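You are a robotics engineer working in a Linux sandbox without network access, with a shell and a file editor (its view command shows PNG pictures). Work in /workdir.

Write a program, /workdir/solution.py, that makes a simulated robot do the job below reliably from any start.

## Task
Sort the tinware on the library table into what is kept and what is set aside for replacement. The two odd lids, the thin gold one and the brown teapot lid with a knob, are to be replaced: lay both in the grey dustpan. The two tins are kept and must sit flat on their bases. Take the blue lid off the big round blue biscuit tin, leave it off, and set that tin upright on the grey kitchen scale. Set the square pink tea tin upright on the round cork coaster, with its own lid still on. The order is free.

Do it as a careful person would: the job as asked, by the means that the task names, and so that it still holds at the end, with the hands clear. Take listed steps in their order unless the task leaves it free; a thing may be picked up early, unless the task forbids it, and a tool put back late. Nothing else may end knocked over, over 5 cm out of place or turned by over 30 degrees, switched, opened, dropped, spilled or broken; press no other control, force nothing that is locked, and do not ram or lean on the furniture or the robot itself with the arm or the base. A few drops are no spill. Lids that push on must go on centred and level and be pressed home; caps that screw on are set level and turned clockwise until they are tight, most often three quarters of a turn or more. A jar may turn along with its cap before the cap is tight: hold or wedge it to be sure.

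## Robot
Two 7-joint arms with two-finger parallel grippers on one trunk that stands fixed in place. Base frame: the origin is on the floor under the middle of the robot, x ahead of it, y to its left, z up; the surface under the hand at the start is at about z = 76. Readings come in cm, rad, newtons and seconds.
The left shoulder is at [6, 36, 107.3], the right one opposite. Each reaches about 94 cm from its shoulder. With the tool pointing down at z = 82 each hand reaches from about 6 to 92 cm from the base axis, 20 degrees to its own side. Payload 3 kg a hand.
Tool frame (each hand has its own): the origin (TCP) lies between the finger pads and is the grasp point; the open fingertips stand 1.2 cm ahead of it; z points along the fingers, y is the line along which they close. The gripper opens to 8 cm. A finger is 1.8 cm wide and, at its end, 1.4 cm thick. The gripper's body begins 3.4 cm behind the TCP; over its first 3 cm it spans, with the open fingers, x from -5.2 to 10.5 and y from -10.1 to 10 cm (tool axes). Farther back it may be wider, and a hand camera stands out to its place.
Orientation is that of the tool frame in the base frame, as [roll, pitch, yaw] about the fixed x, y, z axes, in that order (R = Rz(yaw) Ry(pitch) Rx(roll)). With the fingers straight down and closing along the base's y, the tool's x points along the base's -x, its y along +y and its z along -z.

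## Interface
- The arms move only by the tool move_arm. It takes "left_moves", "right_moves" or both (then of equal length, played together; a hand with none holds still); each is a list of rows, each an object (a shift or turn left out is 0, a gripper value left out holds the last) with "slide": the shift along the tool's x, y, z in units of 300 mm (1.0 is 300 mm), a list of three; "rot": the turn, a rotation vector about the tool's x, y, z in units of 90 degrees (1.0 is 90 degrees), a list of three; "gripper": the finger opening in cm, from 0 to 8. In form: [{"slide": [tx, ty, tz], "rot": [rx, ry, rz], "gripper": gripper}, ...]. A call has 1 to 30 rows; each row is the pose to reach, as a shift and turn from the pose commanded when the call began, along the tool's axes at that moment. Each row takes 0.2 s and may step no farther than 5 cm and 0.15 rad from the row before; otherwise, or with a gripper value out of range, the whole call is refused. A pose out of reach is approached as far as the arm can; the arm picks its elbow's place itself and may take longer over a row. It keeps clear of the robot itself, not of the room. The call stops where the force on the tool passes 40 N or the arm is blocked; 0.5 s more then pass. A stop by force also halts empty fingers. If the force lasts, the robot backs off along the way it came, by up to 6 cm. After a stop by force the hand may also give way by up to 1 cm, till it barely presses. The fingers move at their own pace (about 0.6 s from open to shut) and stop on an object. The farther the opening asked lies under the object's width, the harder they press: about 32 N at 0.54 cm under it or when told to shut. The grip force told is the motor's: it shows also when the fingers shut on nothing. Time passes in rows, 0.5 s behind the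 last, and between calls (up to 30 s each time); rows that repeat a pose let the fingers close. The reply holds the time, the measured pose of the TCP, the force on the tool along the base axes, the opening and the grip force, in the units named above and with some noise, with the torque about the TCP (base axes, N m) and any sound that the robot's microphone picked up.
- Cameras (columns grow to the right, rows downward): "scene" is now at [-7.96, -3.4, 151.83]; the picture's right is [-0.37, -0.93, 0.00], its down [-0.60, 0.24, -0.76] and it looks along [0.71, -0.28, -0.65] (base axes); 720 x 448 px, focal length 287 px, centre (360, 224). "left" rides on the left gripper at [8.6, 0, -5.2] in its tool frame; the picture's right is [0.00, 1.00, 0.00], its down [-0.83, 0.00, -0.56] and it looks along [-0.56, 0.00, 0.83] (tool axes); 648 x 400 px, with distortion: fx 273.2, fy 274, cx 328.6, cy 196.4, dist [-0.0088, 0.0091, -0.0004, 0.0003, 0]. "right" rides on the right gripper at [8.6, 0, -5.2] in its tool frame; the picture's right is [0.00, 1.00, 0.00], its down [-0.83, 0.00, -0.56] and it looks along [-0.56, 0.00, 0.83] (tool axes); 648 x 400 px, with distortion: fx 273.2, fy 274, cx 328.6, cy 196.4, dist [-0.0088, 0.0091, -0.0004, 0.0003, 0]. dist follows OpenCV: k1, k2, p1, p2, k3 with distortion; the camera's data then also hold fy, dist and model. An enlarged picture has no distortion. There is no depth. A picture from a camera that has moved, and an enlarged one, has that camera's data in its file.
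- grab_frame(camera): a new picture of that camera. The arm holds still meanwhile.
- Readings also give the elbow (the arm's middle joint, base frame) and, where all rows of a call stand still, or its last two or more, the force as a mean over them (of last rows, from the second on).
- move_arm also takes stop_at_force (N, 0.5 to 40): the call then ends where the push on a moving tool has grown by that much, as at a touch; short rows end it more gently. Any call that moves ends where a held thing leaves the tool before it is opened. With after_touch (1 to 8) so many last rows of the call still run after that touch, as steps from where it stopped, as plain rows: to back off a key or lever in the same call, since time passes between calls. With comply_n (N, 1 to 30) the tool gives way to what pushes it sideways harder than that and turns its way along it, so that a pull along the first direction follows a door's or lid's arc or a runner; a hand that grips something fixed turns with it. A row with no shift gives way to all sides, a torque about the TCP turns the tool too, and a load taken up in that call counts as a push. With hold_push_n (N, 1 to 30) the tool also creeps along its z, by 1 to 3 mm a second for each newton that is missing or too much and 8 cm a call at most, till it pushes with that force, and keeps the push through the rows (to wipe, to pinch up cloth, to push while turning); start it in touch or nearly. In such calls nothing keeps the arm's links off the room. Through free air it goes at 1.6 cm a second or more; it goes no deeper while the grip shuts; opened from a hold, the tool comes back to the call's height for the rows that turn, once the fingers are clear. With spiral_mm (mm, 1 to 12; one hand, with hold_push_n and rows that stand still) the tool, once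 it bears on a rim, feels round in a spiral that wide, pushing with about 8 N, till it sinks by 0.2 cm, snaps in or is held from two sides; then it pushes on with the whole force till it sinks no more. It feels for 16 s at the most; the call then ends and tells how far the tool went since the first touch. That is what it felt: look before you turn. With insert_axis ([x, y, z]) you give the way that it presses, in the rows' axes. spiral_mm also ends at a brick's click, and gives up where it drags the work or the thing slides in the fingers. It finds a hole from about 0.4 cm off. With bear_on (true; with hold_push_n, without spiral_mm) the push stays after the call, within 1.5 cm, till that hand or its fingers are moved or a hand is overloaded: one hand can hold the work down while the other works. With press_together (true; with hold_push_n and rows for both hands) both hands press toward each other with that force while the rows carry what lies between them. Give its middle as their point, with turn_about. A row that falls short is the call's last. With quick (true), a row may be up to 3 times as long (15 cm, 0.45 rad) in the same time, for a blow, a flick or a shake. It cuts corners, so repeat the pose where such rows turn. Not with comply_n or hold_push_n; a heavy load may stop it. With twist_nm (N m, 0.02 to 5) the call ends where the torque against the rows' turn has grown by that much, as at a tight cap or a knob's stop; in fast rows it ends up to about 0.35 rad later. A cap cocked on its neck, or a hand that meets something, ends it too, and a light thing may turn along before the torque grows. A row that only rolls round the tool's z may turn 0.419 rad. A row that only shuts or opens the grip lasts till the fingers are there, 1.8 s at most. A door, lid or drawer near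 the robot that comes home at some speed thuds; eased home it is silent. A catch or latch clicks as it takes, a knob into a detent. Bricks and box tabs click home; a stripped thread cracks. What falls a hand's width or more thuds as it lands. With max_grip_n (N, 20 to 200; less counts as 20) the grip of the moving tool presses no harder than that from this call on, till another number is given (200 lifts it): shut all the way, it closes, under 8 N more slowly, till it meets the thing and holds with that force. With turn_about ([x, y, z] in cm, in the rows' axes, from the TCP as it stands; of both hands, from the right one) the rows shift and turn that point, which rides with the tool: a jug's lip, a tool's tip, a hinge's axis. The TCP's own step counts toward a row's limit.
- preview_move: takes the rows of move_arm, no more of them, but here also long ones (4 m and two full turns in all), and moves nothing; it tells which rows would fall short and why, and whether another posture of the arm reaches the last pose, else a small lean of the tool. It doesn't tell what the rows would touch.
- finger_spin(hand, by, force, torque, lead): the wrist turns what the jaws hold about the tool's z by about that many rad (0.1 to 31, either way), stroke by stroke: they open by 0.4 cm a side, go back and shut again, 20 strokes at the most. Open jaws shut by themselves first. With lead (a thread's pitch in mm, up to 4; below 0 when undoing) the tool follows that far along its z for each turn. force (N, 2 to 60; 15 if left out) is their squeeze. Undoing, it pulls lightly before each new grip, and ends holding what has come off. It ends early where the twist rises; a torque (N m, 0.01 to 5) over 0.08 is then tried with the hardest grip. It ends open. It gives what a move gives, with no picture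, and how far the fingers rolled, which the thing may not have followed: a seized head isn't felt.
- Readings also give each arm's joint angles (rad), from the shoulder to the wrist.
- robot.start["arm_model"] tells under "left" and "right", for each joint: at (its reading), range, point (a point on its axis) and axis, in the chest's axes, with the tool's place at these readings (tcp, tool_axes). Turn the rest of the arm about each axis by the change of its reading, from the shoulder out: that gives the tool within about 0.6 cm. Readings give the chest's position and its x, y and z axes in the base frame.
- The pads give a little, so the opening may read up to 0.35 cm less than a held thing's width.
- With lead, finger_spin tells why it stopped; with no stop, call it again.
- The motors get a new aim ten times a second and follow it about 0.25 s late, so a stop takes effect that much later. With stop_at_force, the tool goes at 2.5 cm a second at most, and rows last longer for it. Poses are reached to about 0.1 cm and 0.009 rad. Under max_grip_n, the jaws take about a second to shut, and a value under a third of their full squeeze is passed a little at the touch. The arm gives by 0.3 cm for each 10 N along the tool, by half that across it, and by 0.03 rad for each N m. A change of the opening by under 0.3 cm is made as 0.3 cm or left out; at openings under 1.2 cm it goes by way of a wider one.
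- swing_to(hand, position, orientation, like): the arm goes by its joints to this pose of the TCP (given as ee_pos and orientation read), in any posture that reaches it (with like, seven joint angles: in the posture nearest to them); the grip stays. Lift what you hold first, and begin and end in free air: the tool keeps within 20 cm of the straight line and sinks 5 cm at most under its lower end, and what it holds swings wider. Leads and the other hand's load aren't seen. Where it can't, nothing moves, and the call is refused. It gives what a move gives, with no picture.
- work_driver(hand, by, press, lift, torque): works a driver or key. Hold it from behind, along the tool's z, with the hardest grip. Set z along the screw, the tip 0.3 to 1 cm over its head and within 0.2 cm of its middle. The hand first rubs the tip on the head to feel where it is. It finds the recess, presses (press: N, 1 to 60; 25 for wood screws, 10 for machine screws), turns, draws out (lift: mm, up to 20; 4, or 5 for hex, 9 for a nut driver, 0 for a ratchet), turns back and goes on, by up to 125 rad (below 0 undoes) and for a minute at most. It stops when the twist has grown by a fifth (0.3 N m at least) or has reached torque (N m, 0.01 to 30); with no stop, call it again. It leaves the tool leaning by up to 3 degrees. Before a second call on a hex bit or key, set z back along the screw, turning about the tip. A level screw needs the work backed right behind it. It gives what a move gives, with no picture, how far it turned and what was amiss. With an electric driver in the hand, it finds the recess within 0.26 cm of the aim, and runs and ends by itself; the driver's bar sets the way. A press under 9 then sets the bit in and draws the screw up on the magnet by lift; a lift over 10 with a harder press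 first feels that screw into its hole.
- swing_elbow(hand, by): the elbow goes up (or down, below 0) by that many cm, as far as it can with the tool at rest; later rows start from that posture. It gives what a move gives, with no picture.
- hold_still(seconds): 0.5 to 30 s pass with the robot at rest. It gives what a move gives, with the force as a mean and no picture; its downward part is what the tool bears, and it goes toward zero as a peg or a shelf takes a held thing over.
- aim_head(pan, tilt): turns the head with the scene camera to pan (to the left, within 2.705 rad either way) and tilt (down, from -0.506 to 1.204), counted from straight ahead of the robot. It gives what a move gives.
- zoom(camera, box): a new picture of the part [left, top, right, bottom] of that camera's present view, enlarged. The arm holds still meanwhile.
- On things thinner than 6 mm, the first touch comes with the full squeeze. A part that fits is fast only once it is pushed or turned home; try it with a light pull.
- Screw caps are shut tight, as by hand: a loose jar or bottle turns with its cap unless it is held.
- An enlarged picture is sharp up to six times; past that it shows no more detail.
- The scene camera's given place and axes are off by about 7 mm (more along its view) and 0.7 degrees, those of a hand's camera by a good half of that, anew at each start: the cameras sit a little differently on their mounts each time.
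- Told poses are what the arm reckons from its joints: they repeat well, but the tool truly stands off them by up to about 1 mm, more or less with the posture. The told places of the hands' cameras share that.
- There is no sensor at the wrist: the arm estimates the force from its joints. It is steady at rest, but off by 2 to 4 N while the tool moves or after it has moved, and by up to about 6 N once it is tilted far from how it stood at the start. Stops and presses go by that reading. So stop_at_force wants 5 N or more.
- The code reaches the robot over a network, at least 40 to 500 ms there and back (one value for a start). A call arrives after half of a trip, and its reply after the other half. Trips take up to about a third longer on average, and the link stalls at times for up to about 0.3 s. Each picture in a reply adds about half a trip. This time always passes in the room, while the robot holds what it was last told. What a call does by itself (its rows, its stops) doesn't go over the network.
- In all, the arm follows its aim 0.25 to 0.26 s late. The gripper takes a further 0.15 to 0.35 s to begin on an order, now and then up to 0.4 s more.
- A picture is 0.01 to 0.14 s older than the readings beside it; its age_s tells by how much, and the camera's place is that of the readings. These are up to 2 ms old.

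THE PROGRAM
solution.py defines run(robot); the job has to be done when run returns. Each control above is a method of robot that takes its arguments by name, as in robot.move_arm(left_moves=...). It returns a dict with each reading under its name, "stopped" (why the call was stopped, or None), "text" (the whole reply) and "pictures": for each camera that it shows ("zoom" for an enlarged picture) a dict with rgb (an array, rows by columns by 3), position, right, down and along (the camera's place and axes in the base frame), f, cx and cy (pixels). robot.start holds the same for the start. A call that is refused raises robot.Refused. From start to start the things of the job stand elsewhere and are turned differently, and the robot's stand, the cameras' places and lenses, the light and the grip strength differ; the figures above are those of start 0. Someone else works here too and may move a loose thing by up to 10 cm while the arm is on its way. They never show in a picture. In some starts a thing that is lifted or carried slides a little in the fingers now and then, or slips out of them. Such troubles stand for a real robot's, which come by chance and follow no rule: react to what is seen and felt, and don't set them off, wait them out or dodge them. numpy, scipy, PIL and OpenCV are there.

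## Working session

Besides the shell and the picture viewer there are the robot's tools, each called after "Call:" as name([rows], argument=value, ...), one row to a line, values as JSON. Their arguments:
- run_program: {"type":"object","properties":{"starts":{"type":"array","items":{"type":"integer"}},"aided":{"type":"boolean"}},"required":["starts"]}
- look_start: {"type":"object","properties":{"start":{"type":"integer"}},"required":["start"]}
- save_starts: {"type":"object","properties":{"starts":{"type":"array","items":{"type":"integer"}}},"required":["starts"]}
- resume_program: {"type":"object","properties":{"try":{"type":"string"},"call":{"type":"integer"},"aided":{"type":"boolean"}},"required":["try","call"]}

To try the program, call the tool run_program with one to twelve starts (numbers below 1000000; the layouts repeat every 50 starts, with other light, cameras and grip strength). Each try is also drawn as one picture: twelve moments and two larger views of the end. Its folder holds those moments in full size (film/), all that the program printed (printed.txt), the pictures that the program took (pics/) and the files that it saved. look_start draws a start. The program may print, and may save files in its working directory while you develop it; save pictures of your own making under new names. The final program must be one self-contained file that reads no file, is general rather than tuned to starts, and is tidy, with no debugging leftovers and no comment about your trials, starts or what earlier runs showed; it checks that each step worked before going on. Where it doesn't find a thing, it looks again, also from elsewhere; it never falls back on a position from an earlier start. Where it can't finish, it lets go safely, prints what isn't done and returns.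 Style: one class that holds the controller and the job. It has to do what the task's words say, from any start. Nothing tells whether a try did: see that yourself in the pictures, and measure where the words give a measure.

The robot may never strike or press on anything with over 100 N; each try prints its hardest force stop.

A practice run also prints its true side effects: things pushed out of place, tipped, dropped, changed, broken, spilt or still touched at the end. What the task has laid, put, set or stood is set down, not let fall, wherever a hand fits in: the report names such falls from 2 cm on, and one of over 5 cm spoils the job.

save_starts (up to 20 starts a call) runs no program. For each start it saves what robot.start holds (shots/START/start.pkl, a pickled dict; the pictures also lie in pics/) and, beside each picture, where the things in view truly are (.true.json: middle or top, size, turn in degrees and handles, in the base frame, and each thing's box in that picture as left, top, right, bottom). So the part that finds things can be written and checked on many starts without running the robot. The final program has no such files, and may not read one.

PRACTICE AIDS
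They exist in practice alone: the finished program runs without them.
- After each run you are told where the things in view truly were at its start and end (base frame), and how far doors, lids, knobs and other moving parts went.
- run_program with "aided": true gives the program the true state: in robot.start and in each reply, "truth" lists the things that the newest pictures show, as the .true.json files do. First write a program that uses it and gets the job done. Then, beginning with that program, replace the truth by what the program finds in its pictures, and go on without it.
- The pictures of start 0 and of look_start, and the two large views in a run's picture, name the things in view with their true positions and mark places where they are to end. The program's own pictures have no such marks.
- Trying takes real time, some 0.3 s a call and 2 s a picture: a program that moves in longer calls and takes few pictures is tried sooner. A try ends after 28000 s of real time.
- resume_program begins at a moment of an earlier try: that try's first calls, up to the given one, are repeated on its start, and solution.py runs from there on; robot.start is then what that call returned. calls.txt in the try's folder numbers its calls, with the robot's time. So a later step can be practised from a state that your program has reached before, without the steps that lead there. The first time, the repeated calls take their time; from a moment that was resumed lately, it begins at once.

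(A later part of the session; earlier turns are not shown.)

View /workdir/runs/002_start1/pics/000_scene.png

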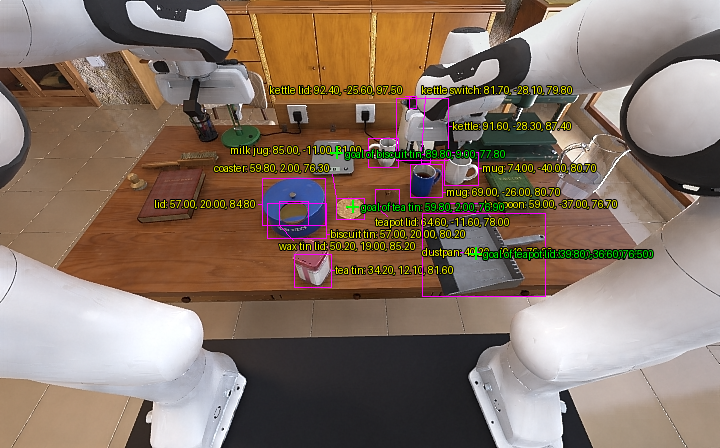

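```bash
cd /workdir; mkdir -p dev; cat > dev/tab.py <<'E'
import json,pickle,sys,glob,os
ids=sorted(int(os.path.basename(p)) for p in glob.glob('shots/*'))
T={}
for i in ids:
    s=pickle.load(open(f'shots/{i}/start.pkl','rb'))
    th={}
    for c in ['scene','left','right']:
        for t in json.load(open(f'shots/{i}/pics/000_{c}.true.json'))['things']:
            p=t.get('centre',t.get('top'))
            th[(t['name'],tuple(p))]=t
    T[i]=(s,th)
for name in ['biscuit tin','lid','wax tin lid','teapot lid','tea tin','coaster','dustpan','kitchen scale pan','milk jug','mug','teaspoon']:
    print(name)
    for i in ids:
        for (n,p),t in T[i][1].items():
            if n==name: print('  ',i,p,t.get('size'),t.get('yaw'),t.get('tilt'),t.get('foot_top_z'))
print(set(n for i in ids for (n,p) in T[i][1]))
for i in ids:
    s=T[i][0]; print(i,s['left_ee_pos'],s['right_ee_pos'],s['head pan, tilt'],s['pictures']['scene']['position'],s['pictures']['scene']['f'],s['pictures']['left']['f'],s['chest position'],s['pictures']['scene']['rgb'].shape)
E
python3 dev/tab.py
```

```text
biscuit tin
   0 (52.0, 20.0, 80.2) [19.6, 19.6, 8.5] -90.0 0 [76.0, 84.5]
   1 (57.0, 20.0, 80.2) [19.6, 19.6, 8.5] -90.0 0 [76.0, 84.5]
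   2 (57.0, 10.0, 80.2) [19.6, 19.6, 8.5] -90.0 0 [76.0, 84.5]
   3 (52.0, 15.0, 80.2) [19.6, 19.6, 8.5] -90.0 0 [76.0, 84.5]
   4 (57.0, 20.0, 80.2) [19.6, 19.6, 8.5] -90.0 0 [76.0, 84.5]
   5 (52.0, 20.0, 80.2) [19.6, 19.6, 8.5] -90.0 0 [76.0, 84.5]
   6 (47.0, 20.0, 80.2) [19.6, 19.6, 8.5] -90.0 0 [76.0, 84.5]
   7 (57.0, 10.0, 80.2) [19.6, 19.6, 8.5] -90.0 0 [76.0, 84.5]
   8 (57.0, 20.0, 80.2) [19.6, 19.6, 8.5] -90.0 0 [76.0, 84.5]
   9 (52.0, 15.0, 80.2) [19.6, 19.6, 8.5] -90.0 0 [76.0, 84.5]
   10 (52.0, 15.0, 80.2) [19.6, 19.6, 8.5] -90.0 0 [76.0, 84.5]
   11 (52.0, 15.0, 80.2) [19.6, 19.6, 8.5] -90.0 0 [76.0, 84.5]
   12 (57.0, 30.0, 80.2) [19.6, 19.6, 8.5] -90.0 0 [76.0, 84.5]
   13 (57.0, 20.0, 80.2) [19.6, 19.6, 8.5] -90.0 0 [76.0, 84.5]
   14 (52.0, 10.0, 80.2) [19.6, 19.6, 8.5] -90.0 0 [76.0, 84.5]
   15 (57.0, 20.0, 80.2) [19.6, 19.6, 8.5] -90.0 0 [76.0, 84.5]
   16 (57.0, 10.0, 80.2) [19.6, 19.6, 8.5] -90.0 0 [76.0, 84.5]
   17 (57.0, 10.0, 80.2) [19.6, 19.6, 8.5] -90.0 0 [76.0, 84.5]
   18 (52.0, 20.0, 80.2) [19.6, 19.6, 8.5] -90.0 0 [76.0, 84.5]
   19 (52.0, 20.0, 80.2) [19.6, 19.6, 8.5] -90.0 0 [76.0, 84.5]
lid
   0 (52.0, 20.0, 84.8) [20.2, 20.2, 3.4] -90.0 0 [83.1, 86.5]
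   0 (37.2, -18.1, 86.7) [8.2, 8.2, 1.8] 97.0 0 [85.8, 87.6]
   1 (57.0, 20.0, 84.8) [20.2, 20.2, 3.4] -90.0 0 [83.1, 86.5]
   2 (57.0, 10.0, 84.8) [20.2, 20.2, 3.4] -90.0 0 [83.1, 86.5]
   2 (36.5, 7.3, 86.7) [8.2, 8.2, 1.8] -162.0 0 [85.8, 87.6]
   3 (52.0, 15.0, 84.8) [20.2, 20.2, 3.4] -90.0 0 [83.1, 86.5]
   3 (34.9, -4.9, 86.7) [8.2, 8.2, 1.8] 6.0 0 [85.8, 87.6]
   4 (57.0, 20.0, 84.8) [20.2, 20.2, 3.4] -90.0 0 [83.1, 86.5]
   4 (42.4, 4.4, 86.7) [8.2, 8.2, 1.8] -89.0 0 [85.8, 87.6]
   5 (52.0, 20.0, 84.8) [20.2, 20.2, 3.4] -90.0 0 [83.1, 86.5]
   6 (47.0, 20.0, 84.8) [20.2, 20.2, 3.4] -90.0 0 [83.1, 86.5]
   6 (33.8, 1.9, 86.7) [8.2, 8.2, 1.8] 67.0 0 [85.8, 87.6]
   7 (38.3, -3.4, 86.7) [8.2, 8.2, 1.8] -128.0 0 [85.8, 87.6]
   7 (57.0, 10.0, 84.8) [20.2, 20.2, 3.4] -90.0 0 [83.1, 86.5]
   8 (57.0, 20.0, 84.8) [20.2, 20.2, 3.4] -90.0 0 [83.1, 86.5]
   9 (52.0, 15.0, 84.8) [20.2, 20.2, 3.4] -90.0 0 [83.1, 86.5]
   9 (45.2, -3.0, 86.7) [8.2, 8.2, 1.8] 24.0 0 [85.8, 87.6]
   10 (52.0, 15.0, 84.8) [20.2, 20.2, 3.4] -90.0 0 [83.1, 86.5]
   10 (28.9, -3.1, 86.7) [8.2, 8.2, 1.8] 118.0 0 [85.8, 87.6]
   11 (52.0, 15.0, 84.8) [20.2, 20.2, 3.4] -90.0 0 [83.1, 86.5]
   12 (57.0, 30.0, 84.8) [20.2, 20.2, 3.4] -90.0 0 [83.1, 86.5]
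   12 (48.7, -2.5, 86.7) [8.2, 8.2, 1.8] 171.0 0 [85.8, 87.6]
   13 (57.0, 20.0, 84.8) [20.2, 20.2, 3.4] -90.0 0 [83.1, 86.5]
   13 (52.3, 2.7, 86.7) [8.2, 8.2, 1.8] 0.0 0 [85.8, 87.6]
   14 (52.0, 10.0, 84.8) [20.2, 20.2, 3.4] -90.0 0 [83.1, 86.5]
   14 (34.4, -4.4, 86.7) [8.2, 8.2, 1.8] -107.0 0 [85.8, 87.6]
   15 (57.0, 20.0, 84.8) [20.2, 20.2, 3.4] -90.0 0 [83.1, 86.5]
   15 (38.9, -10.0, 86.7) [8.2, 8.2, 1.8] 68.0 0 [85.8, 87.6]
   16 (57.0, 10.0, 84.8) [20.2, 20.2, 3.4] -90.0 0 [83.1, 86.5]
   16 (37.7, -8.6, 86.7) [8.2, 8.2, 1.8] -100.0 0 [85.8, 87.6]
   17 (57.0, 10.0, 84.8) [20.2, 20.2, 3.4] -90.0 0 [83.1, 86.5]
   17 (49.5, -9.6, 86.7) [8.2, 8.2, 1.8] -179.0 0 [85.8, 87.6]
   18 (52.0, 20.0, 84.8) [20.2, 20.2, 3.4] -90.0 0 [83.1, 86.5]
   18 (34.5, 11.0, 86.7) [8.2, 8.2, 1.8] -101.0 0 [85.8, 87.6]
   19 (52.0, 20.0, 84.8) [20.2, 20.2, 3.4] -90.0 0 [83.1, 86.5]
   19 (35.1, 3.9, 86.7) [8.2, 8.2, 1.8] 119.0 0 [85.8, 87.6]
wax tin lid
   0 (45.2, 19.0, 85.2) [8.8, 8.8, 0.8] -90.0 4 [84.4, 86.0]
   1 (50.2, 19.0, 85.2) [8.8, 8.8, 0.8] -90.0 4 [84.4, 86.0]
   2 (50.2, 9.0, 85.2) [8.8, 8.8, 0.8] -90.0 4 [84.4, 86.0]
   3 (45.2, 14.0, 85.2) [8.8, 8.8, 0.8] -90.0 4 [84.4, 86.0]
   4 (50.2, 19.0, 85.2) [8.8, 8.8, 0.8] -90.0 4 [84.4, 86.0]
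   5 (45.2, 19.0, 85.2) [8.8, 8.8, 0.8] -90.0 4 [84.4, 86.0]
   6 (40.2, 19.0, 85.2) [8.8, 8.8, 0.8] -90.0 4 [84.4, 86.0]
   7 (50.2, 9.0, 85.2) [8.8, 8.8, 0.8] -90.0 4 [84.4, 86.0]
   8 (50.2, 19.0, 85.2) [8.8, 8.8, 0.8] -90.0 4 [84.4, 86.0]
   9 (45.2, 14.0, 85.2) [8.8, 8.8, 0.8] -90.0 4 [84.4, 86.0]
   10 (45.2, 14.0, 85.2) [8.8, 8.8, 0.8] -90.0 4 [84.4, 86.0]
   11 (45.2, 14.0, 85.2) [8.8, 8.8, 0.8] -90.0 4 [84.4, 86.0]
   12 (50.2, 29.0, 85.2) [8.8, 8.8, 0.8] -90.0 4 [84.4, 86.0]
   13 (50.2, 19.0, 85.2) [8.8, 8.8, 0.8] -90.0 4 [84.4, 86.0]
   14 (45.2, 9.0, 85.2) [8.8, 8.8, 0.8] -90.0 4 [84.4, 86.0]
   15 (50.2, 19.0, 85.2) [8.8, 8.8, 0.8] -90.0 4 [84.4, 86.0]
   16 (50.2, 9.0, 85.2) [8.8, 8.8, 0.8] -90.0 4 [84.4, 86.0]
   17 (50.2, 9.0, 85.2) [8.8, 8.8, 0.8] -90.0 4 [84.4, 86.0]
   18 (45.2, 19.0, 85.2) [8.8, 8.8, 0.8] -90.0 4 [84.4, 86.0]
   19 (45.2, 19.0, 85.2) [8.8, 8.8, 0.8] -90.0 4 [84.4, 86.0]
teapot lid
   0 (56.7, -12.4, 78.0) [8.6, 8.6, 4.0] 160.0 0 [76.0, 80.0]
   1 (64.6, -11.6, 78.0) [8.6, 8.6, 4.0] -113.0 0 [76.0, 80.0]
   2 (68.9, -19.7, 78.0) [8.6, 8.6, 4.0] 111.0 0 [76.0, 80.0]
   3 (56.5, -14.2, 78.0) [8.6, 8.6, 4.0] -4.0 0 [76.0, 80.0]
   4 (66.6, -12.5, 78.0) [8.6, 8.6, 4.0] 109.0 0 [76.0, 80.0]
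   5 (60.7, -12.0, 78.0) [8.6, 8.6, 4.0] 19.0 0 [76.0, 80.0]
   6 (53.0, -12.0, 78.0) [8.6, 8.6, 4.0] -90.0 0 [76.0, 80.0]
   7 (64.5, -20.8, 78.0) [8.6, 8.6, 4.0] -175.0 0 [76.0, 80.0]
   8 (68.1, -12.3, 78.0) [8.6, 8.6, 4.0] 96.0 0 [76.0, 80.0]
   9 (58.0, -17.0, 78.0) [8.6, 8.6, 4.0] -90.0 0 [76.0, 80.0]
   10 (55.5, -17.9, 78.0) [8.6, 8.6, 4.0] -9.0 0 [76.0, 80.0]
   11 (58.0, -17.0, 78.0) [8.6, 8.6, 4.0] -90.0 0 [76.0, 80.0]
   12 (67.4, -0.9, 78.0) [8.6, 8.6, 4.0] -175.0 0 [76.0, 80.0]
   13 (67.3, -11.4, 78.0) [8.6, 8.6, 4.0] -94.0 0 [76.0, 80.0]
   14 (64.7, -21.9, 78.0) [8.6, 8.6, 4.0] 95.0 0 [76.0, 80.0]
   15 (54.9, -5.5, 78.0) [8.6, 8.6, 4.0] -65.0 0 [76.0, 80.0]
   16 (66.9, -20.6, 78.0) [8.6, 8.6, 4.0] -166.0 0 [76.0, 80.0]
   17 (67.9, -20.9, 78.0) [8.6, 8.6, 4.0] 17.0 0 [76.0, 80.0]
   18 (64.0, -12.2, 78.0) [8.6, 8.6, 4.0] -114.0 0 [76.0, 80.0]
   19 (55.3, -12.1, 78.0) [8.6, 8.6, 4.0] 14.0 0 [76.0, 80.0]
tea tin
   0 (37.2, -18.1, 81.6) [7.4, 7.4, 11.3] 97.0 0 [76.0, 87.3]
   1 (34.2, 12.1, 81.6) [7.4, 7.4, 11.3] 64.0 0 [76.0, 87.3]
   2 (36.5, 7.3, 81.6) [7.4, 7.4, 11.3] -162.0 0 [76.0, 87.3]
   3 (34.9, -4.9, 81.6) [7.4, 7.4, 11.3] 6.0 0 [76.0, 87.3]
   4 (42.4, 4.4, 81.6) [7.4, 7.4, 11.3] -89.0 0 [76.0, 87.3]
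   5 (32.9, 14.3, 81.6) [7.4, 7.4, 11.3] 27.0 0 [76.0, 87.3]
   6 (33.8, 1.9, 81.6) [7.4, 7.4, 11.3] 67.0 0 [76.0, 87.3]
   7 (38.3, -3.4, 81.6) [7.4, 7.4, 11.3] -128.0 0 [76.0, 87.3]
   8 (33.1, 1.9, 81.6) [7.4, 7.4, 11.3] -174.0 0 [76.0, 87.3]
   9 (45.2, -3.0, 81.6) [7.4, 7.4, 11.3] 24.0 0 [76.0, 87.3]
   10 (28.9, -3.1, 81.6) [7.4, 7.4, 11.3] 118.0 0 [76.0, 87.3]
   11 (33.3, -2.1, 81.6) [7.4, 7.4, 11.3] -138.0 0 [76.0, 87.3]
   12 (48.7, -2.5, 81.6) [7.4, 7.4, 11.3] 171.0 0 [76.0, 87.3]
   13 (52.3, 2.7, 81.6) [7.4, 7.4, 11.3] 0.0 0 [76.0, 87.3]
   14 (34.4, -4.4, 81.6) [7.4, 7.4, 11.3] -107.0 0 [76.0, 87.3]
   15 (38.9, -10.0, 81.6) [7.4, 7.4, 11.3] 68.0 0 [76.0, 87.3]
   16 (37.7, -8.6, 81.6) [7.4, 7.4, 11.3] -100.0 0 [76.0, 87.3]
   17 (49.5, -9.6, 81.6) [7.4, 7.4, 11.3] -179.0 0 [76.0, 87.3]
   18 (34.5, 11.0, 81.6) [7.4, 7.4, 11.3] -101.0 0 [76.0, 87.3]
   19 (35.1, 3.9, 81.6) [7.4, 7.4, 11.3] 119.0 0 [76.0, 87.3]
coaster
   0 (53.8, 0.7, 76.3) [10.0, 10.0, 0.6] 81.0 0 [76.0, 76.6]
   1 (59.8, 2.0, 76.3) [10.0, 10.0, 0.6] -77.0 0 [76.0, 76.6]
   2 (65.1, -7.2, 76.3) [10.0, 10.0, 0.6] -179.0 0 [76.0, 76.6]
   3 (59.8, -2.2, 76.3) [10.0, 10.0, 0.6] 85.0 0 [76.0, 76.6]
   4 (65.5, 1.5, 76.3) [10.0, 10.0, 0.6] 9.0 0 [76.0, 76.6]
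   5 (60.6, -0.1, 76.3) [10.0, 10.0, 0.6] 93.0 0 [76.0, 76.6]
   6 (48.2, 1.8, 76.3) [10.0, 10.0, 0.6] 71.0 0 [76.0, 76.6]
   7 (67.0, -9.0, 76.3) [10.0, 10.0, 0.6] -90.0 0 [76.0, 76.6]
   8 (65.0, 1.8, 76.3) [10.0, 10.0, 0.6] 2.0 0 [76.0, 76.6]
   9 (59.2, -6.1, 76.3) [10.0, 10.0, 0.6] 180.0 0 [76.0, 76.6]
   10 (60.2, -5.2, 76.3) [10.0, 10.0, 0.6] 82.0 0 [76.0, 76.6]
   11 (59.6, -2.9, 76.3) [10.0, 10.0, 0.6] 93.0 0 [76.0, 76.6]
   12 (63.1, 12.6, 76.3) [10.0, 10.0, 0.6] 83.0 0 [76.0, 76.6]
   13 (69.7, 1.7, 76.3) [10.0, 10.0, 0.6] 0.0 0 [76.0, 76.6]
   14 (57.0, -9.0, 76.3) [10.0, 10.0, 0.6] 76.0 0 [76.0, 76.6]
   15 (69.1, 1.6, 76.3) [10.0, 10.0, 0.6] -159.0 0 [76.0, 76.6]
   16 (65.5, -7.3, 76.3) [10.0, 10.0, 0.6] 180.0 0 [76.0, 76.6]
   17 (67.0, -9.0, 76.3) [10.0, 10.0, 0.6] -90.0 0 [76.0, 76.6]
   18 (51.5, -9.4, 76.3) [10.0, 10.0, 0.6] -2.0 0 [76.0, 76.6]
   19 (59.4, 1.4, 76.3) [10.0, 10.0, 0.6] 79.0 0 [76.0, 76.6]
dustpan
   0 (34.3, -40.7, 76.5) [14.3, 20.2] 92.0 None None
   1 (39.8, -36.6, 76.5) [14.3, 20.2] 96.0 None None
   1 (40.2, -40.4, 79.2) [34.3, 24.5, 6.4] 96.0 0 [76.0, 82.4]
   2 (42.0, -37.0, 76.5) [14.3, 20.2] -90.0 None None
   2 (42.0, -33.2, 79.2) [34.3, 24.5, 6.4] -90.0 0 [76.0, 82.4]
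   3 (38.0, -36.9, 76.5) [14.3, 20.2] -91.0 None None
   3 (38.1, -33.1, 79.2) [34.3, 24.5, 6.4] -91.0 0 [76.0, 82.4]
   4 (42.0, -27.0, 76.5) [14.3, 20.2] -90.0 None None
   4 (42.0, -23.2, 79.2) [34.3, 24.5, 6.4] -90.0 0 [76.0, 82.4]
   5 (36.5, -24.1, 76.5) [14.3, 20.2] -93.0 None None
   6 (32.0, -27.0, 76.5) [14.3, 20.2] -90.0 None None
   6 (32.0, -23.2, 79.2) [34.3, 24.5, 6.4] -90.0 0 [76.0, 82.4]
   7 (42.0, -40.6, 76.5) [14.3, 20.2] -86.0 None None
   7 (41.8, -36.8, 79.2) [34.3, 24.5, 6.4] -86.0 0 [76.0, 82.4]
   8 (42.0, -27.0, 76.5) [14.3, 20.2] -90.0 None None
   8 (42.0, -23.2, 79.2) [34.3, 24.5, 6.4] -90.0 0 [76.0, 82.4]
   9 (37.0, -32.0, 76.5) [14.3, 20.2] -90.0 None None
   9 (37.0, -28.2, 79.2) [34.3, 24.5, 6.4] -90.0 0 [76.0, 82.4]
   10 (37.0, -32.0, 76.5) [14.3, 20.2] -90.0 None None
   10 (37.0, -28.2, 79.2) [34.3, 24.5, 6.4] -90.0 0 [76.0, 82.4]
   11 (36.1, -31.7, 76.5) [14.3, 20.2] 95.0 None None
   11 (36.4, -35.5, 79.2) [34.3, 24.5, 6.4] 95.0 0 [76.0, 82.4]
   12 (39.2, -31.2, 76.5) [14.3, 20.2] 95.0 None None
   12 (39.5, -35.0, 79.2) [34.3, 24.5, 6.4] 95.0 0 [76.0, 82.4]
   13 (39.2, -35.4, 76.5) [14.3, 20.2] 89.0 None None
   13 (39.1, -39.2, 79.2) [34.3, 24.5, 6.4] 89.0 0 [76.0, 82.4]
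   14 (37.0, -37.0, 76.5) [14.3, 20.2] -90.0 None None
   15 (38.1, -31.1, 76.5) [14.3, 20.2] 91.0 None None
   15 (38.2, -34.9, 79.2) [34.3, 24.5, 6.4] 91.0 0 [76.0, 82.4]
   16 (39.4, -33.9, 76.5) [14.3, 20.2] 91.0 None None
   16 (39.5, -37.7, 79.2) [34.3, 24.5, 6.4] 91.0 0 [76.0, 82.4]
   17 (42.0, -37.0, 76.5) [14.3, 20.2] -90.0 None None
   17 (42.0, -33.2, 79.2) [34.3, 24.5, 6.4] -90.0 0 [76.0, 82.4]
   18 (34.2, -30.3, 76.5) [14.3, 20.2] 86.0 None None
   19 (35.0, -32.9, 76.5) [14.3, 20.2] 88.0 None None
kitchen scale pan
   0 (84.8, 9.0, 77.8) [14.6, 14.0] -90.0 None None
   1 (89.8, 9.0, 77.8) [14.6, 14.0] -90.0 None None
   2 (89.8, -1.0, 77.8) [14.6, 14.0] -90.0 None None
   3 (84.8, 4.0, 77.8) [14.6, 14.0] -90.0 None None
   4 (89.8, 9.0, 77.8) [14.6, 14.0] -90.0 None None
   5 (84.8, 9.0, 77.8) [14.6, 14.0] -90.0 None None
   6 (79.8, 9.0, 77.8) [14.6, 14.0] -90.0 None None
   7 (89.8, -1.0, 77.8) [14.6, 14.0] -90.0 None None
   8 (89.8, 9.0, 77.8) [14.6, 14.0] -90.0 None None
   9 (84.8, 4.0, 77.8) [14.6, 14.0] -90.0 None None
   10 (84.8, 4.0, 77.8) [14.6, 14.0] -90.0 None None
   11 (84.8, 4.0, 77.8) [14.6, 14.0] -90.0 None None
   12 (89.8, 19.0, 77.8) [14.6, 14.0] -90.0 None None
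   13 (89.8, 9.0, 77.8) [14.6, 14.0] -90.0 None None
   14 (84.8, -1.0, 77.8) [14.6, 14.0] -90.0 None None
   15 (89.8, 9.0, 77.8) [14.6, 14.0] -90.0 None None
   16 (89.8, -1.0, 77.8) [14.6, 14.0] -90.0 None None
   17 (89.8, -1.0, 77.8) [14.6, 14.0] -90.0 None None
   18 (84.8, 9.0, 77.8) [14.6, 14.0] -90.0 None None
   19 (84.8, 9.0, 77.8) [14.6, 14.0] -90.0 None None
milk jug
   0 (80.0, -11.0, 81.0) [11.5, 7.5, 10.0] 90.0 0 [76.0, 86.0]
   1 (85.0, -11.0, 81.0) [11.5, 7.5, 10.0] 90.0 0 [76.0, 86.0]
   2 (85.0, -21.0, 81.0) [11.5, 7.5, 10.0] 90.0 0 [76.0, 86.0]
   3 (80.0, -16.0, 81.0) [11.5, 7.5, 10.0] 90.0 0 [76.0, 86.0]
   4 (85.0, -11.0, 81.0) [11.5, 7.5, 10.0] 90.0 0 [76.0, 86.0]
   5 (80.0, -11.0, 81.0) [11.5, 7.5, 10.0] 90.0 0 [76.0, 86.0]
   6 (75.0, -11.0, 81.0) [11.5, 7.5, 10.0] 90.0 0 [76.0, 86.0]
   7 (85.0, -21.0, 81.0) [11.5, 7.5, 10.0] 90.0 0 [76.0, 86.0]
   8 (85.0, -11.0, 81.0) [11.5, 7.5, 10.0] 90.0 0 [76.0, 86.0]
   9 (80.0, -16.0, 81.0) [11.5, 7.5, 10.0] 90.0 0 [76.0, 86.0]
   10 (80.0, -16.0, 81.0) [11.5, 7.5, 10.0] 90.0 0 [76.0, 86.0]
   11 (80.0, -16.0, 81.0) [11.5, 7.5, 10.0] 90.0 0 [76.0, 86.0]
   12 (85.0, -1.0, 81.0) [11.5, 7.5, 10.0] 90.0 0 [76.0, 86.0]
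   13 (85.0, -11.0, 81.0) [11.5, 7.5, 10.0] 90.0 0 [76.0, 86.0]
   14 (80.0, -21.0, 81.0) [11.5, 7.5, 10.0] 90.0 0 [76.0, 86.0]
   16 (85.0, -21.0, 81.0) [11.5, 7.5, 10.0] 90.0 0 [76.0, 86.0]
   17 (85.0, -21.0, 81.0) [11.5, 7.5, 10.0] 90.0 0 [76.0, 86.0]
   18 (80.0, -11.0, 81.0) [11.5, 7.5, 10.0] 90.0 0 [76.0, 86.0]
   19 (80.0, -11.0, 81.0) [11.5, 7.5, 10.0] 90.0 0 [76.0, 86.0]
mug
   0 (64.0, -26.0, 80.7) [11.6, 7.8, 9.5] -70.0 0 [76.0, 85.5]
   0 (69.0, -40.0, 80.7) [11.6, 7.8, 9.5] -120.0 0 [76.0, 85.5]
   1 (69.0, -26.0, 80.7) [11.6, 7.8, 9.5] -70.0 0 [76.0, 85.5]
   1 (74.0, -40.0, 80.7) [11.6, 7.8, 9.5] -120.0 0 [76.0, 85.5]
   2 (69.0, -36.0, 80.7) [11.6, 7.8, 9.5] -70.0 0 [76.0, 85.5]
   2 (74.0, -50.0, 80.7) [11.6, 7.8, 9.5] -120.0 0 [76.0, 85.5]
   3 (64.0, -31.0, 80.7) [11.6, 7.8, 9.5] -70.0 0 [76.0, 85.5]
   3 (69.0, -45.0, 80.7) [11.6, 7.8, 9.5] -120.0 0 [76.0, 85.5]
   4 (69.0, -26.0, 80.7) [11.6, 7.8, 9.5] -70.0 0 [76.0, 85.5]
   4 (74.0, -40.0, 80.7) [11.6, 7.8, 9.5] -120.0 0 [76.0, 85.5]
   5 (64.0, -26.0, 80.7) [11.6, 7.8, 9.5] -70.0 0 [76.0, 85.5]
   5 (69.0, -40.0, 80.7) [11.6, 7.8, 9.5] -120.0 0 [76.0, 85.5]
   6 (59.0, -26.0, 80.7) [11.6, 7.8, 9.5] -70.0 0 [76.0, 85.5]
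   6 (64.0, -40.0, 80.7) [11.6, 7.8, 9.5] -120.0 0 [76.0, 85.5]
   7 (69.0, -36.0, 80.7) [11.6, 7.8, 9.5] -70.0 0 [76.0, 85.5]
   8 (69.0, -26.0, 80.7) [11.6, 7.8, 9.5] -70.0 0 [76.0, 85.5]
   8 (74.0, -40.0, 80.7) [11.6, 7.8, 9.5] -120.0 0 [76.0, 85.5]
   9 (64.0, -31.0, 80.7) [11.6, 7.8, 9.5] -70.0 0 [76.0, 85.5]
   9 (69.0, -45.0, 80.7) [11.6, 7.8, 9.5] -120.0 0 [76.0, 85.5]
   10 (64.0, -31.0, 80.7) [11.6, 7.8, 9.5] -70.0 0 [76.0, 85.5]
   10 (69.0, -45.0, 80.7) [11.6, 7.8, 9.5] -120.0 0 [76.0, 85.5]
   11 (64.0, -31.0, 80.7) [11.6, 7.8, 9.5] -70.0 0 [76.0, 85.5]
   11 (69.0, -45.0, 80.7) [11.6, 7.8, 9.5] -120.0 0 [76.0, 85.5]
   12 (69.0, -16.0, 80.7) [11.6, 7.8, 9.5] -70.0 0 [76.0, 85.5]
   12 (74.0, -30.0, 80.7) [11.6, 7.8, 9.5] -120.0 0 [76.0, 85.5]
   13 (69.0, -26.0, 80.7) [11.6, 7.8, 9.5] -70.0 0 [76.0, 85.5]
   13 (74.0, -40.0, 80.7) [11.6, 7.8, 9.5] -120.0 0 [76.0, 85.5]
   14 (64.0, -36.0, 80.7) [11.6, 7.8, 9.5] -70.0 0 [76.0, 85.5]
   14 (69.0, -50.0, 80.7) [11.6, 7.8, 9.5] -120.0 0 [76.0, 85.5]
   15 (69.0, -26.0, 80.7) [11.6, 7.8, 9.5] -70.0 0 [76.0, 85.5]
   15 (74.0, -40.0, 80.7) [11.6, 7.8, 9.5] -120.0 0 [76.0, 85.5]
   16 (69.0, -36.0, 80.7) [11.6, 7.8, 9.5] -70.0 0 [76.0, 85.5]
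   17 (69.0, -36.0, 80.7) [11.6, 7.8, 9.5] -70.0 0 [76.0, 85.5]
   17 (74.0, -50.0, 80.7) [11.6, 7.8, 9.5] -120.0 0 [76.0, 85.5]
   18 (64.0, -26.0, 80.7) [11.6, 7.8, 9.5] -70.0 0 [76.0, 85.5]
   18 (69.0, -40.0, 80.7) [11.6, 7.8, 9.5] -120.0 0 [76.0, 85.5]
   19 (64.0, -26.0, 80.7) [11.6, 7.8, 9.5] -70.0 0 [76.0, 85.5]
   19 (69.0, -40.0, 80.7) [11.6, 7.8, 9.5] -120.0 0 [76.0, 85.5]
teaspoon
   0 (54.0, -37.0, 76.7) [14.0, 2.9, 1.4] -85.0 0 [76.0, 77.4]
   1 (59.0, -37.0, 76.7) [14.0, 2.9, 1.4] -85.0 0 [76.0, 77.4]
   2 (59.0, -47.0, 76.7) [14.0, 2.9, 1.4] -85.0 0 [76.0, 77.4]
   3 (54.0, -42.0, 76.7) [14.0, 2.9, 1.4] -85.0 0 [76.0, 77.4]
   4 (59.0, -37.0, 76.7) [14.0, 2.9, 1.4] -85.0 0 [76.0, 77.4]
   6 (49.0, -37.0, 76.7) [14.0, 2.9, 1.4] -85.0 0 [76.0, 77.4]
   7 (59.0, -47.0, 76.7) [14.0, 2.9, 1.4] -85.0 0 [76.0, 77.4]
   8 (59.0, -37.0, 76.7) [14.0, 2.9, 1.4] -85.0 0 [76.0, 77.4]
   9 (54.0, -42.0, 76.7) [14.0, 2.9, 1.4] -85.0 0 [76.0, 77.4]
   10 (54.0, -42.0, 76.7) [14.0, 2.9, 1.4] -85.0 0 [76.0, 77.4]
   11 (54.0, -42.0, 76.7) [14.0, 2.9, 1.4] -85.0 0 [76.0, 77.4]
   12 (59.0, -27.0, 76.7) [14.0, 2.9, 1.4] -85.0 0 [76.0, 77.4]
   13 (59.0, -37.0, 76.7) [14.0, 2.9, 1.4] -85.0 0 [76.0, 77.4]
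   14 (54.0, -47.0, 76.7) [14.0, 2.9, 1.4] -85.0 0 [76.0, 77.4]
   15 (59.0, -37.0, 76.7) [14.0, 2.9, 1.4] -85.0 0 [76.0, 77.4]
   16 (59.0, -47.0, 76.7) [14.0, 2.9, 1.4] -85.0 0 [76.0, 77.4]
   17 (59.0, -47.0, 76.7) [14.0, 2.9, 1.4] -85.0 0 [76.0, 77.4]
   19 (54.0, -37.0, 76.7) [14.0, 2.9, 1.4] -85.0 0 [76.0, 77.4]
{'teaspoon', 'kettle switch', 'kitchen scale tare button', 'mug', 'wax tin lid', 'kettle', 'kettle base', 'middle table drawer', 'teapot lid', 'milk jug', 'kitchen scale pan', 'biscuit tin', 'kettle lid', 'tea tin', 'coaster', 'dustpan', 'lid'}
0 [63.86, 22.65, 102.7] [60.96, -26.68, 102.78] [-0.382, 0.707] [ -7.96  -3.4  151.83] 287.1 273.2 [0.01, 0.01, 107.29] (448, 720, 3)
1 [58.38, 33.63, 112.99] [57.84, -23.38, 102.52] [-0.007, 0.887] [-8.2600e+00 -6.0000e-02  1.5027e+02] 280.0 273.2 [-0.0, 0.0, 107.3] (448, 720, 3)
2 [55.33, 24.1, 104.21] [61.17, -32.81, 104.35] [-0.429, 0.923] [ -9.21  -3.3  149.98] 326.8 273.2 [-0.01, -0.01, 107.32] (448, 720, 3)
3 [49.97, 17.57, 104.37] [52.92, -25.39, 105.39] [-0.347, 1.0] [ -9.43  -2.52 149.4 ] 365.3 273.2 [-0.01, -0.01, 107.28] (448, 720, 3)
4 [55.28, 25.59, 110.61] [60.66, -17.77, 112.6] [-0.237, 0.867] [ -8.38  -1.95 150.44] 282.1 273.2 [-0.02, 0.02, 107.3] (448, 720, 3)
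5 [53.26, 28.47, 113.01] [66.27, -18.02, 102.5] [-0.255, 0.96] [ -8.98  -1.93 149.69] 345.6 273.2 [0.03, -0.0, 107.3] (448, 720, 3)
6 [61.55, 25.27, 110.74] [48.65, -18.42, 105.51] [-0.131, 1.007] [ -9.1   -0.96 149.35] 281.3 273.2 [0.0, 0.0, 107.28] (448, 720, 3)
7 [62.65, 26.09, 112.24] [47.74, -20.95, 103.06] [-0.38, 0.963] [ -9.29  -2.84 149.67] 292.9 273.2 [0.0, 0.01, 107.3] (448, 720, 3)
8 [62.51, 24.59, 106.33] [61.16, -26.38, 102.6] [-0.204, 0.927] [ -8.67  -1.6  149.96] 298.5 273.2 [-0.01, 0.0, 107.28] (448, 720, 3)
9 [48.49, 19.63, 108.11] [47.26, -21.19, 109.22] [-0.33, 0.822] [ -8.36  -2.76 150.8 ] 358.9 273.2 [0.01, 0.0, 107.31] (448, 720, 3)
10 [50.66, 15.94, 109.81] [52.47, -27.91, 102.13] [0.061, 0.887] [ -8.27   0.5  150.27] 308.3 273.2 [0.01, -0.02, 107.31] (448, 720, 3)
11 [50.53, 20.96, 111.45] [59.37, -32.74, 103.63] [-0.293, 1.0] [ -9.31  -2.14 149.38] 331.3 273.2 [0.01, 0.0, 107.32] (448, 720, 3)
12 [47.56, 33.22, 106.49] [57.52, -10.1, 110.87] [0.007, 0.963] [-8.7500e+00  5.0000e-02  1.4966e+02] 331.1 273.2 [-0.01, 0.0, 107.3] (448, 720, 3)
13 [59.69, 36.09, 110.18] [58.99, -19.88, 109.98] [-0.265, 0.923] [ -8.76  -2.07 149.98] 354.4 273.2 [0.01, -0.01, 107.31] (448, 720, 3)
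14 [51.9, 17.88, 103.36] [62.65, -30.02, 103.77] [0.017, 0.841] [-8.0000e+00  1.5000e-01  1.5065e+02] 303.1 273.2 [-0.0, 0.01, 107.29] (448, 720, 3)
15 [54.34, 25.57, 107.56] [48.49, -23.0, 110.76] [0.0, 0.841] [ -7.99  -0.   150.65] 307.8 273.2 [0.01, -0.01, 107.29] (448, 720, 3)
16 [56.56, 16.22, 107.36] [54.69, -24.88, 111.92] [-0.112, 0.724] [ -7.45  -1.   151.66] 275.4 273.2 [0.02, -0.0, 107.29] (448, 720, 3)
17 [54.44, 12.42, 112.67] [60.8, -33.32, 106.18] [-0.375, 0.705] [ -7.94  -3.33 151.84] 310.1 273.2 [0.0, 0.0, 107.28] (448, 720, 3)
18 [46.26, 22.5, 108.74] [61.16, -15.13, 111.31] [0.208, 0.993] [ -9.11   1.54 149.44] 289.3 273.2 [0.01, -0.0, 107.3] (448, 720, 3)
19 [54.92, 21.26, 102.94] [60.41, -20.28, 102.37] [0.012, 0.817] [-7.8600e+00  1.0000e-01  1.5085e+02] 270.1 273.2 [0.01, -0.01, 107.3] (448, 720, 3)
```

```bash
cd /workdir; cat > dev/mont.py <<'E'
import sys,cv2,numpy as np
out=sys.argv[1]; cols=int(sys.argv[2]); sc=float(sys.argv[3]); fs=sys.argv[4:]
ims=[cv2.imread(f) for f in fs]
h=max(i.shape[0] for i in ims); w=max(i.shape[1] for i in ims)
rows=(len(ims)+cols-1)//cols
M=np.zeros((rows*h,cols*w,3),np.uint8)
for k,i in enumerate(ims):
    r,c=divmod(k,cols); M[r*h:r*h+i.shape[0],c*w:c*w+i.shape[1]]=i
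    cv2.putText(M,fs[k][-34:],(c*w+3,r*h+14),0,0.45,(0,255,255),1)
if sc!=1: M=cv2.resize(M,None,fx=sc,fy=sc,interpolation=cv2.INTER_AREA if sc<1 else cv2.INTER_CUBIC)
cv2.imwrite(out,M)
E
python3 dev/mont.py dev/m1.png 3 1 shots/{0,1,2,3,4,5,6,7,8}/pics/000_scene.png; python3 dev/mont.py dev/m2.png 3 1 shots/{9,10,11,12,13,14,15,16,17}/pics/000_scene.png
```

```text
(no output)
```

View /workdir/dev/m1.png

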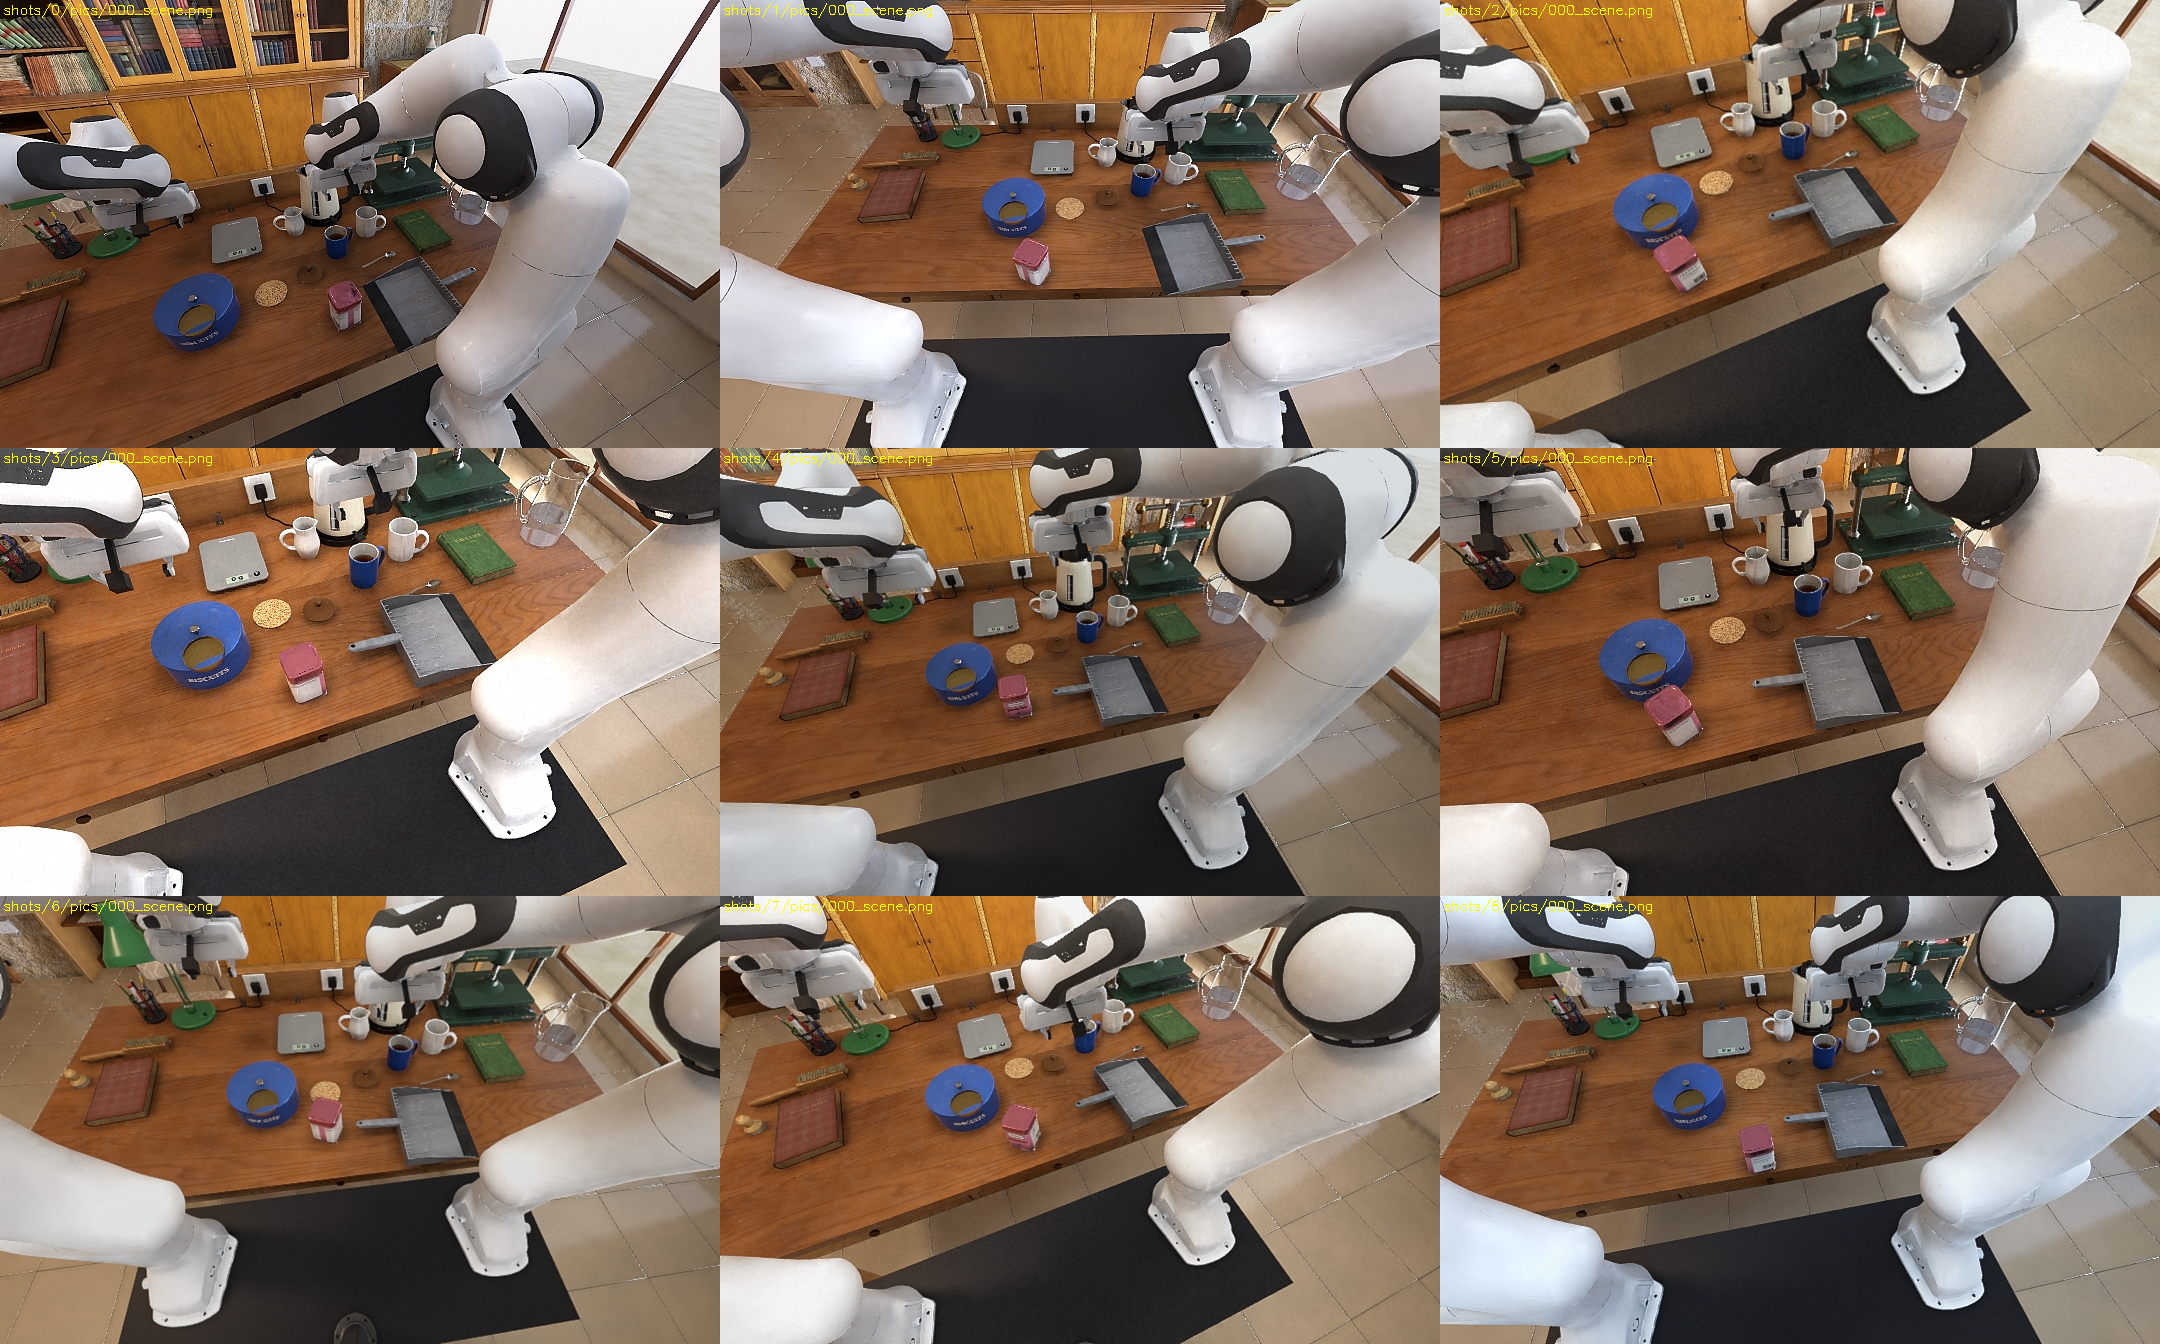

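```bash
cd /workdir; cat > dev/base.py <<'E'
import numpy as np, cv2, pickle
from scipy.spatial.transform import Rotation as Rot
DOWN=np.diag([-1.,1.,-1.])
def Rz(a): return Rot.from_euler('z',a).as_matrix()
def Ry(a): return Rot.from_euler('y',a).as_matrix()
def Rx(a): return Rot.from_euler('x',a).as_matrix()
class B:
    def __init__(s,robot):
        s.r=robot; s.last=robot.start; s.n=0
    def pose(s,h):
        return np.array(s.last[h+'_ee_pos'],float), Rot.from_euler('xyz',s.last[h+'_orientation']).as_matrix()
    def rows(s,h,p,R,step=4.0,turn=0.12,grip=None):
        p0,R0=s.pose(h)
        d=R0.T@(np.array(p,float)-p0); rv=Rot.from_matrix(R0.T@R).as_rotvec()
        n=max(1,int(np.ceil(max(np.linalg.norm(d)/step,np.linalg.norm(rv)/turn))))
        out=[]
        for k in range(1,n+1):
            row={'slide':(d*k/n/30).tolist(),'rot':(rv*k/n/(np.pi/2)).tolist()}
            if grip is not None: row['gripper']=grip
            out.append(row)
        return out
    def go(s,h,p,R=None,step=4.0,turn=0.12,grip=None,**kw):
        if R is None: R=s.pose(h)[1]
        while True:
            rows=s.rows(h,p,R,step,turn,grip)
            s.last=s.r.move_arm(**{h+'_moves':rows[:30]},**kw)
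            if len(rows)<=30 or s.last['stopped']: break
        s.rep(h,p)
        return s.last
    def rep(s,h,p=None):
        L=s.last
        print(h,'t',L['time'],'aim',None if p is None else np.round(p,2),'at',L[h+'_ee_pos'],L[h+'_orientation'],'F',L[h+'_contact_force'],'M',L[h+'_moment'],'w',L[h+'_width'],L[h+'_grip_force'],'stop',L['stopped'],list(L.get('pictures',{})))
    def grip(s,h,w,**kw):
        s.last=s.r.move_arm(**{h+'_moves':[{'gripper':w}]*2},**kw); s.rep(h); return s.last
    def save(s,pic,name):
        cv2.imwrite(name+'.png',pic['rgb'][...,::-1]); pickle.dump(pic,open(name+'.pkl','wb'))
    def grab(s,cam,name):
        r=s.r.grab_frame(camera=cam); s.save(r['pictures'][cam],name); return r['pictures'][cam]
    def zoom_at(s,cam,pic,P,rad,name):
        d=np.array(P)-pic['position']; z=d@pic['along']
        u=pic['cx']+pic['f']*(d@pic['right'])/z; v=pic['cy']+pic['f']*(d@pic['down'])/z; q=pic['f']*rad/z
        H,W=pic['rgb'].shape[:2]
        box=[int(max(0,u-q)),int(max(0,v-q)),int(min(W,u+q)),int(min(H,v+q))]
        r=s.r.zoom(camera=cam,box=box); z=r['pictures']['zoom']; s.save(z,name)
        print(name,box,{k:(v if k!='rgb' else v.shape) for k,v in z.items()}); return z
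    def truth(s,name,rep=None):
        T=(rep or s.r.start)['truth']
        if isinstance(T,dict): T=T['things']
        return [t for t in T if t['name']==name]
E
cat dev/base.py > solution.py; cat >> solution.py <<'E'
def run(robot):
    b=B(robot)
    print(type(robot.start['truth']))
    P={n:np.array(b.truth(n)[0].get('centre',b.truth(n)[0].get('top'))) for n in ['wax tin lid','biscuit tin','teapot lid','tea tin','coaster','dustpan','kitchen scale pan']}
    r=robot.aim_head(pan=0.0,tilt=0.85); print(r['text'],list(r['pictures']))
    pic=b.grab('scene','s_all')
    for n,rad in [('biscuit tin',14),('teapot lid',8),('tea tin',9),('dustpan',25),('kitchen scale pan',14)]:
        b.zoom_at('scene',pic,P[n],rad,'s_'+n.replace(' ','_'))
    g=P['wax tin lid']
    b.go('left',[g[0],g[1],100],DOWN); print(b.last['text'])
    pic=b.grab('left','l_gold1'); b.zoom_at('left',pic,g,8,'l_gold1z')
    b.go('left',[g[0],g[1],100],Rz(-np.pi/2)@DOWN)
    b.go('left',[g[0],g[1]+14,98],Rz(-np.pi/2)@Ry(-0.5)@DOWN)
    b.go('left',[g[0],g[1]+14,88],Rz(-np.pi/2)@Ry(-0.5)@DOWN)
    pic=b.grab('left','l_gold2'); b.zoom_at('left',pic,g,8,'l_gold2z')
    b.go('left',[g[0],g[1]+20,84],Rz(-np.pi/2)@Ry(-1.0)@DOWN)
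    pic=b.grab('left','l_gold3'); b.zoom_at('left',pic,g+[2,0,0],9,'l_gold3z')
    t=P['teapot lid']
    b.go('right',[t[0]-4,t[1],95],DOWN)
    pic=b.grab('right','r_pot'); b.zoom_at('right',pic,t,7,'r_potz')
    t=P['dustpan']
    b.go('right',[t[0],t[1],104],DOWN)
    b.go('right',[t[0],t[1],104],Ry(0.4)@DOWN)
    pic=b.grab('right','r_pan')
E
```

```text
(no output)
```

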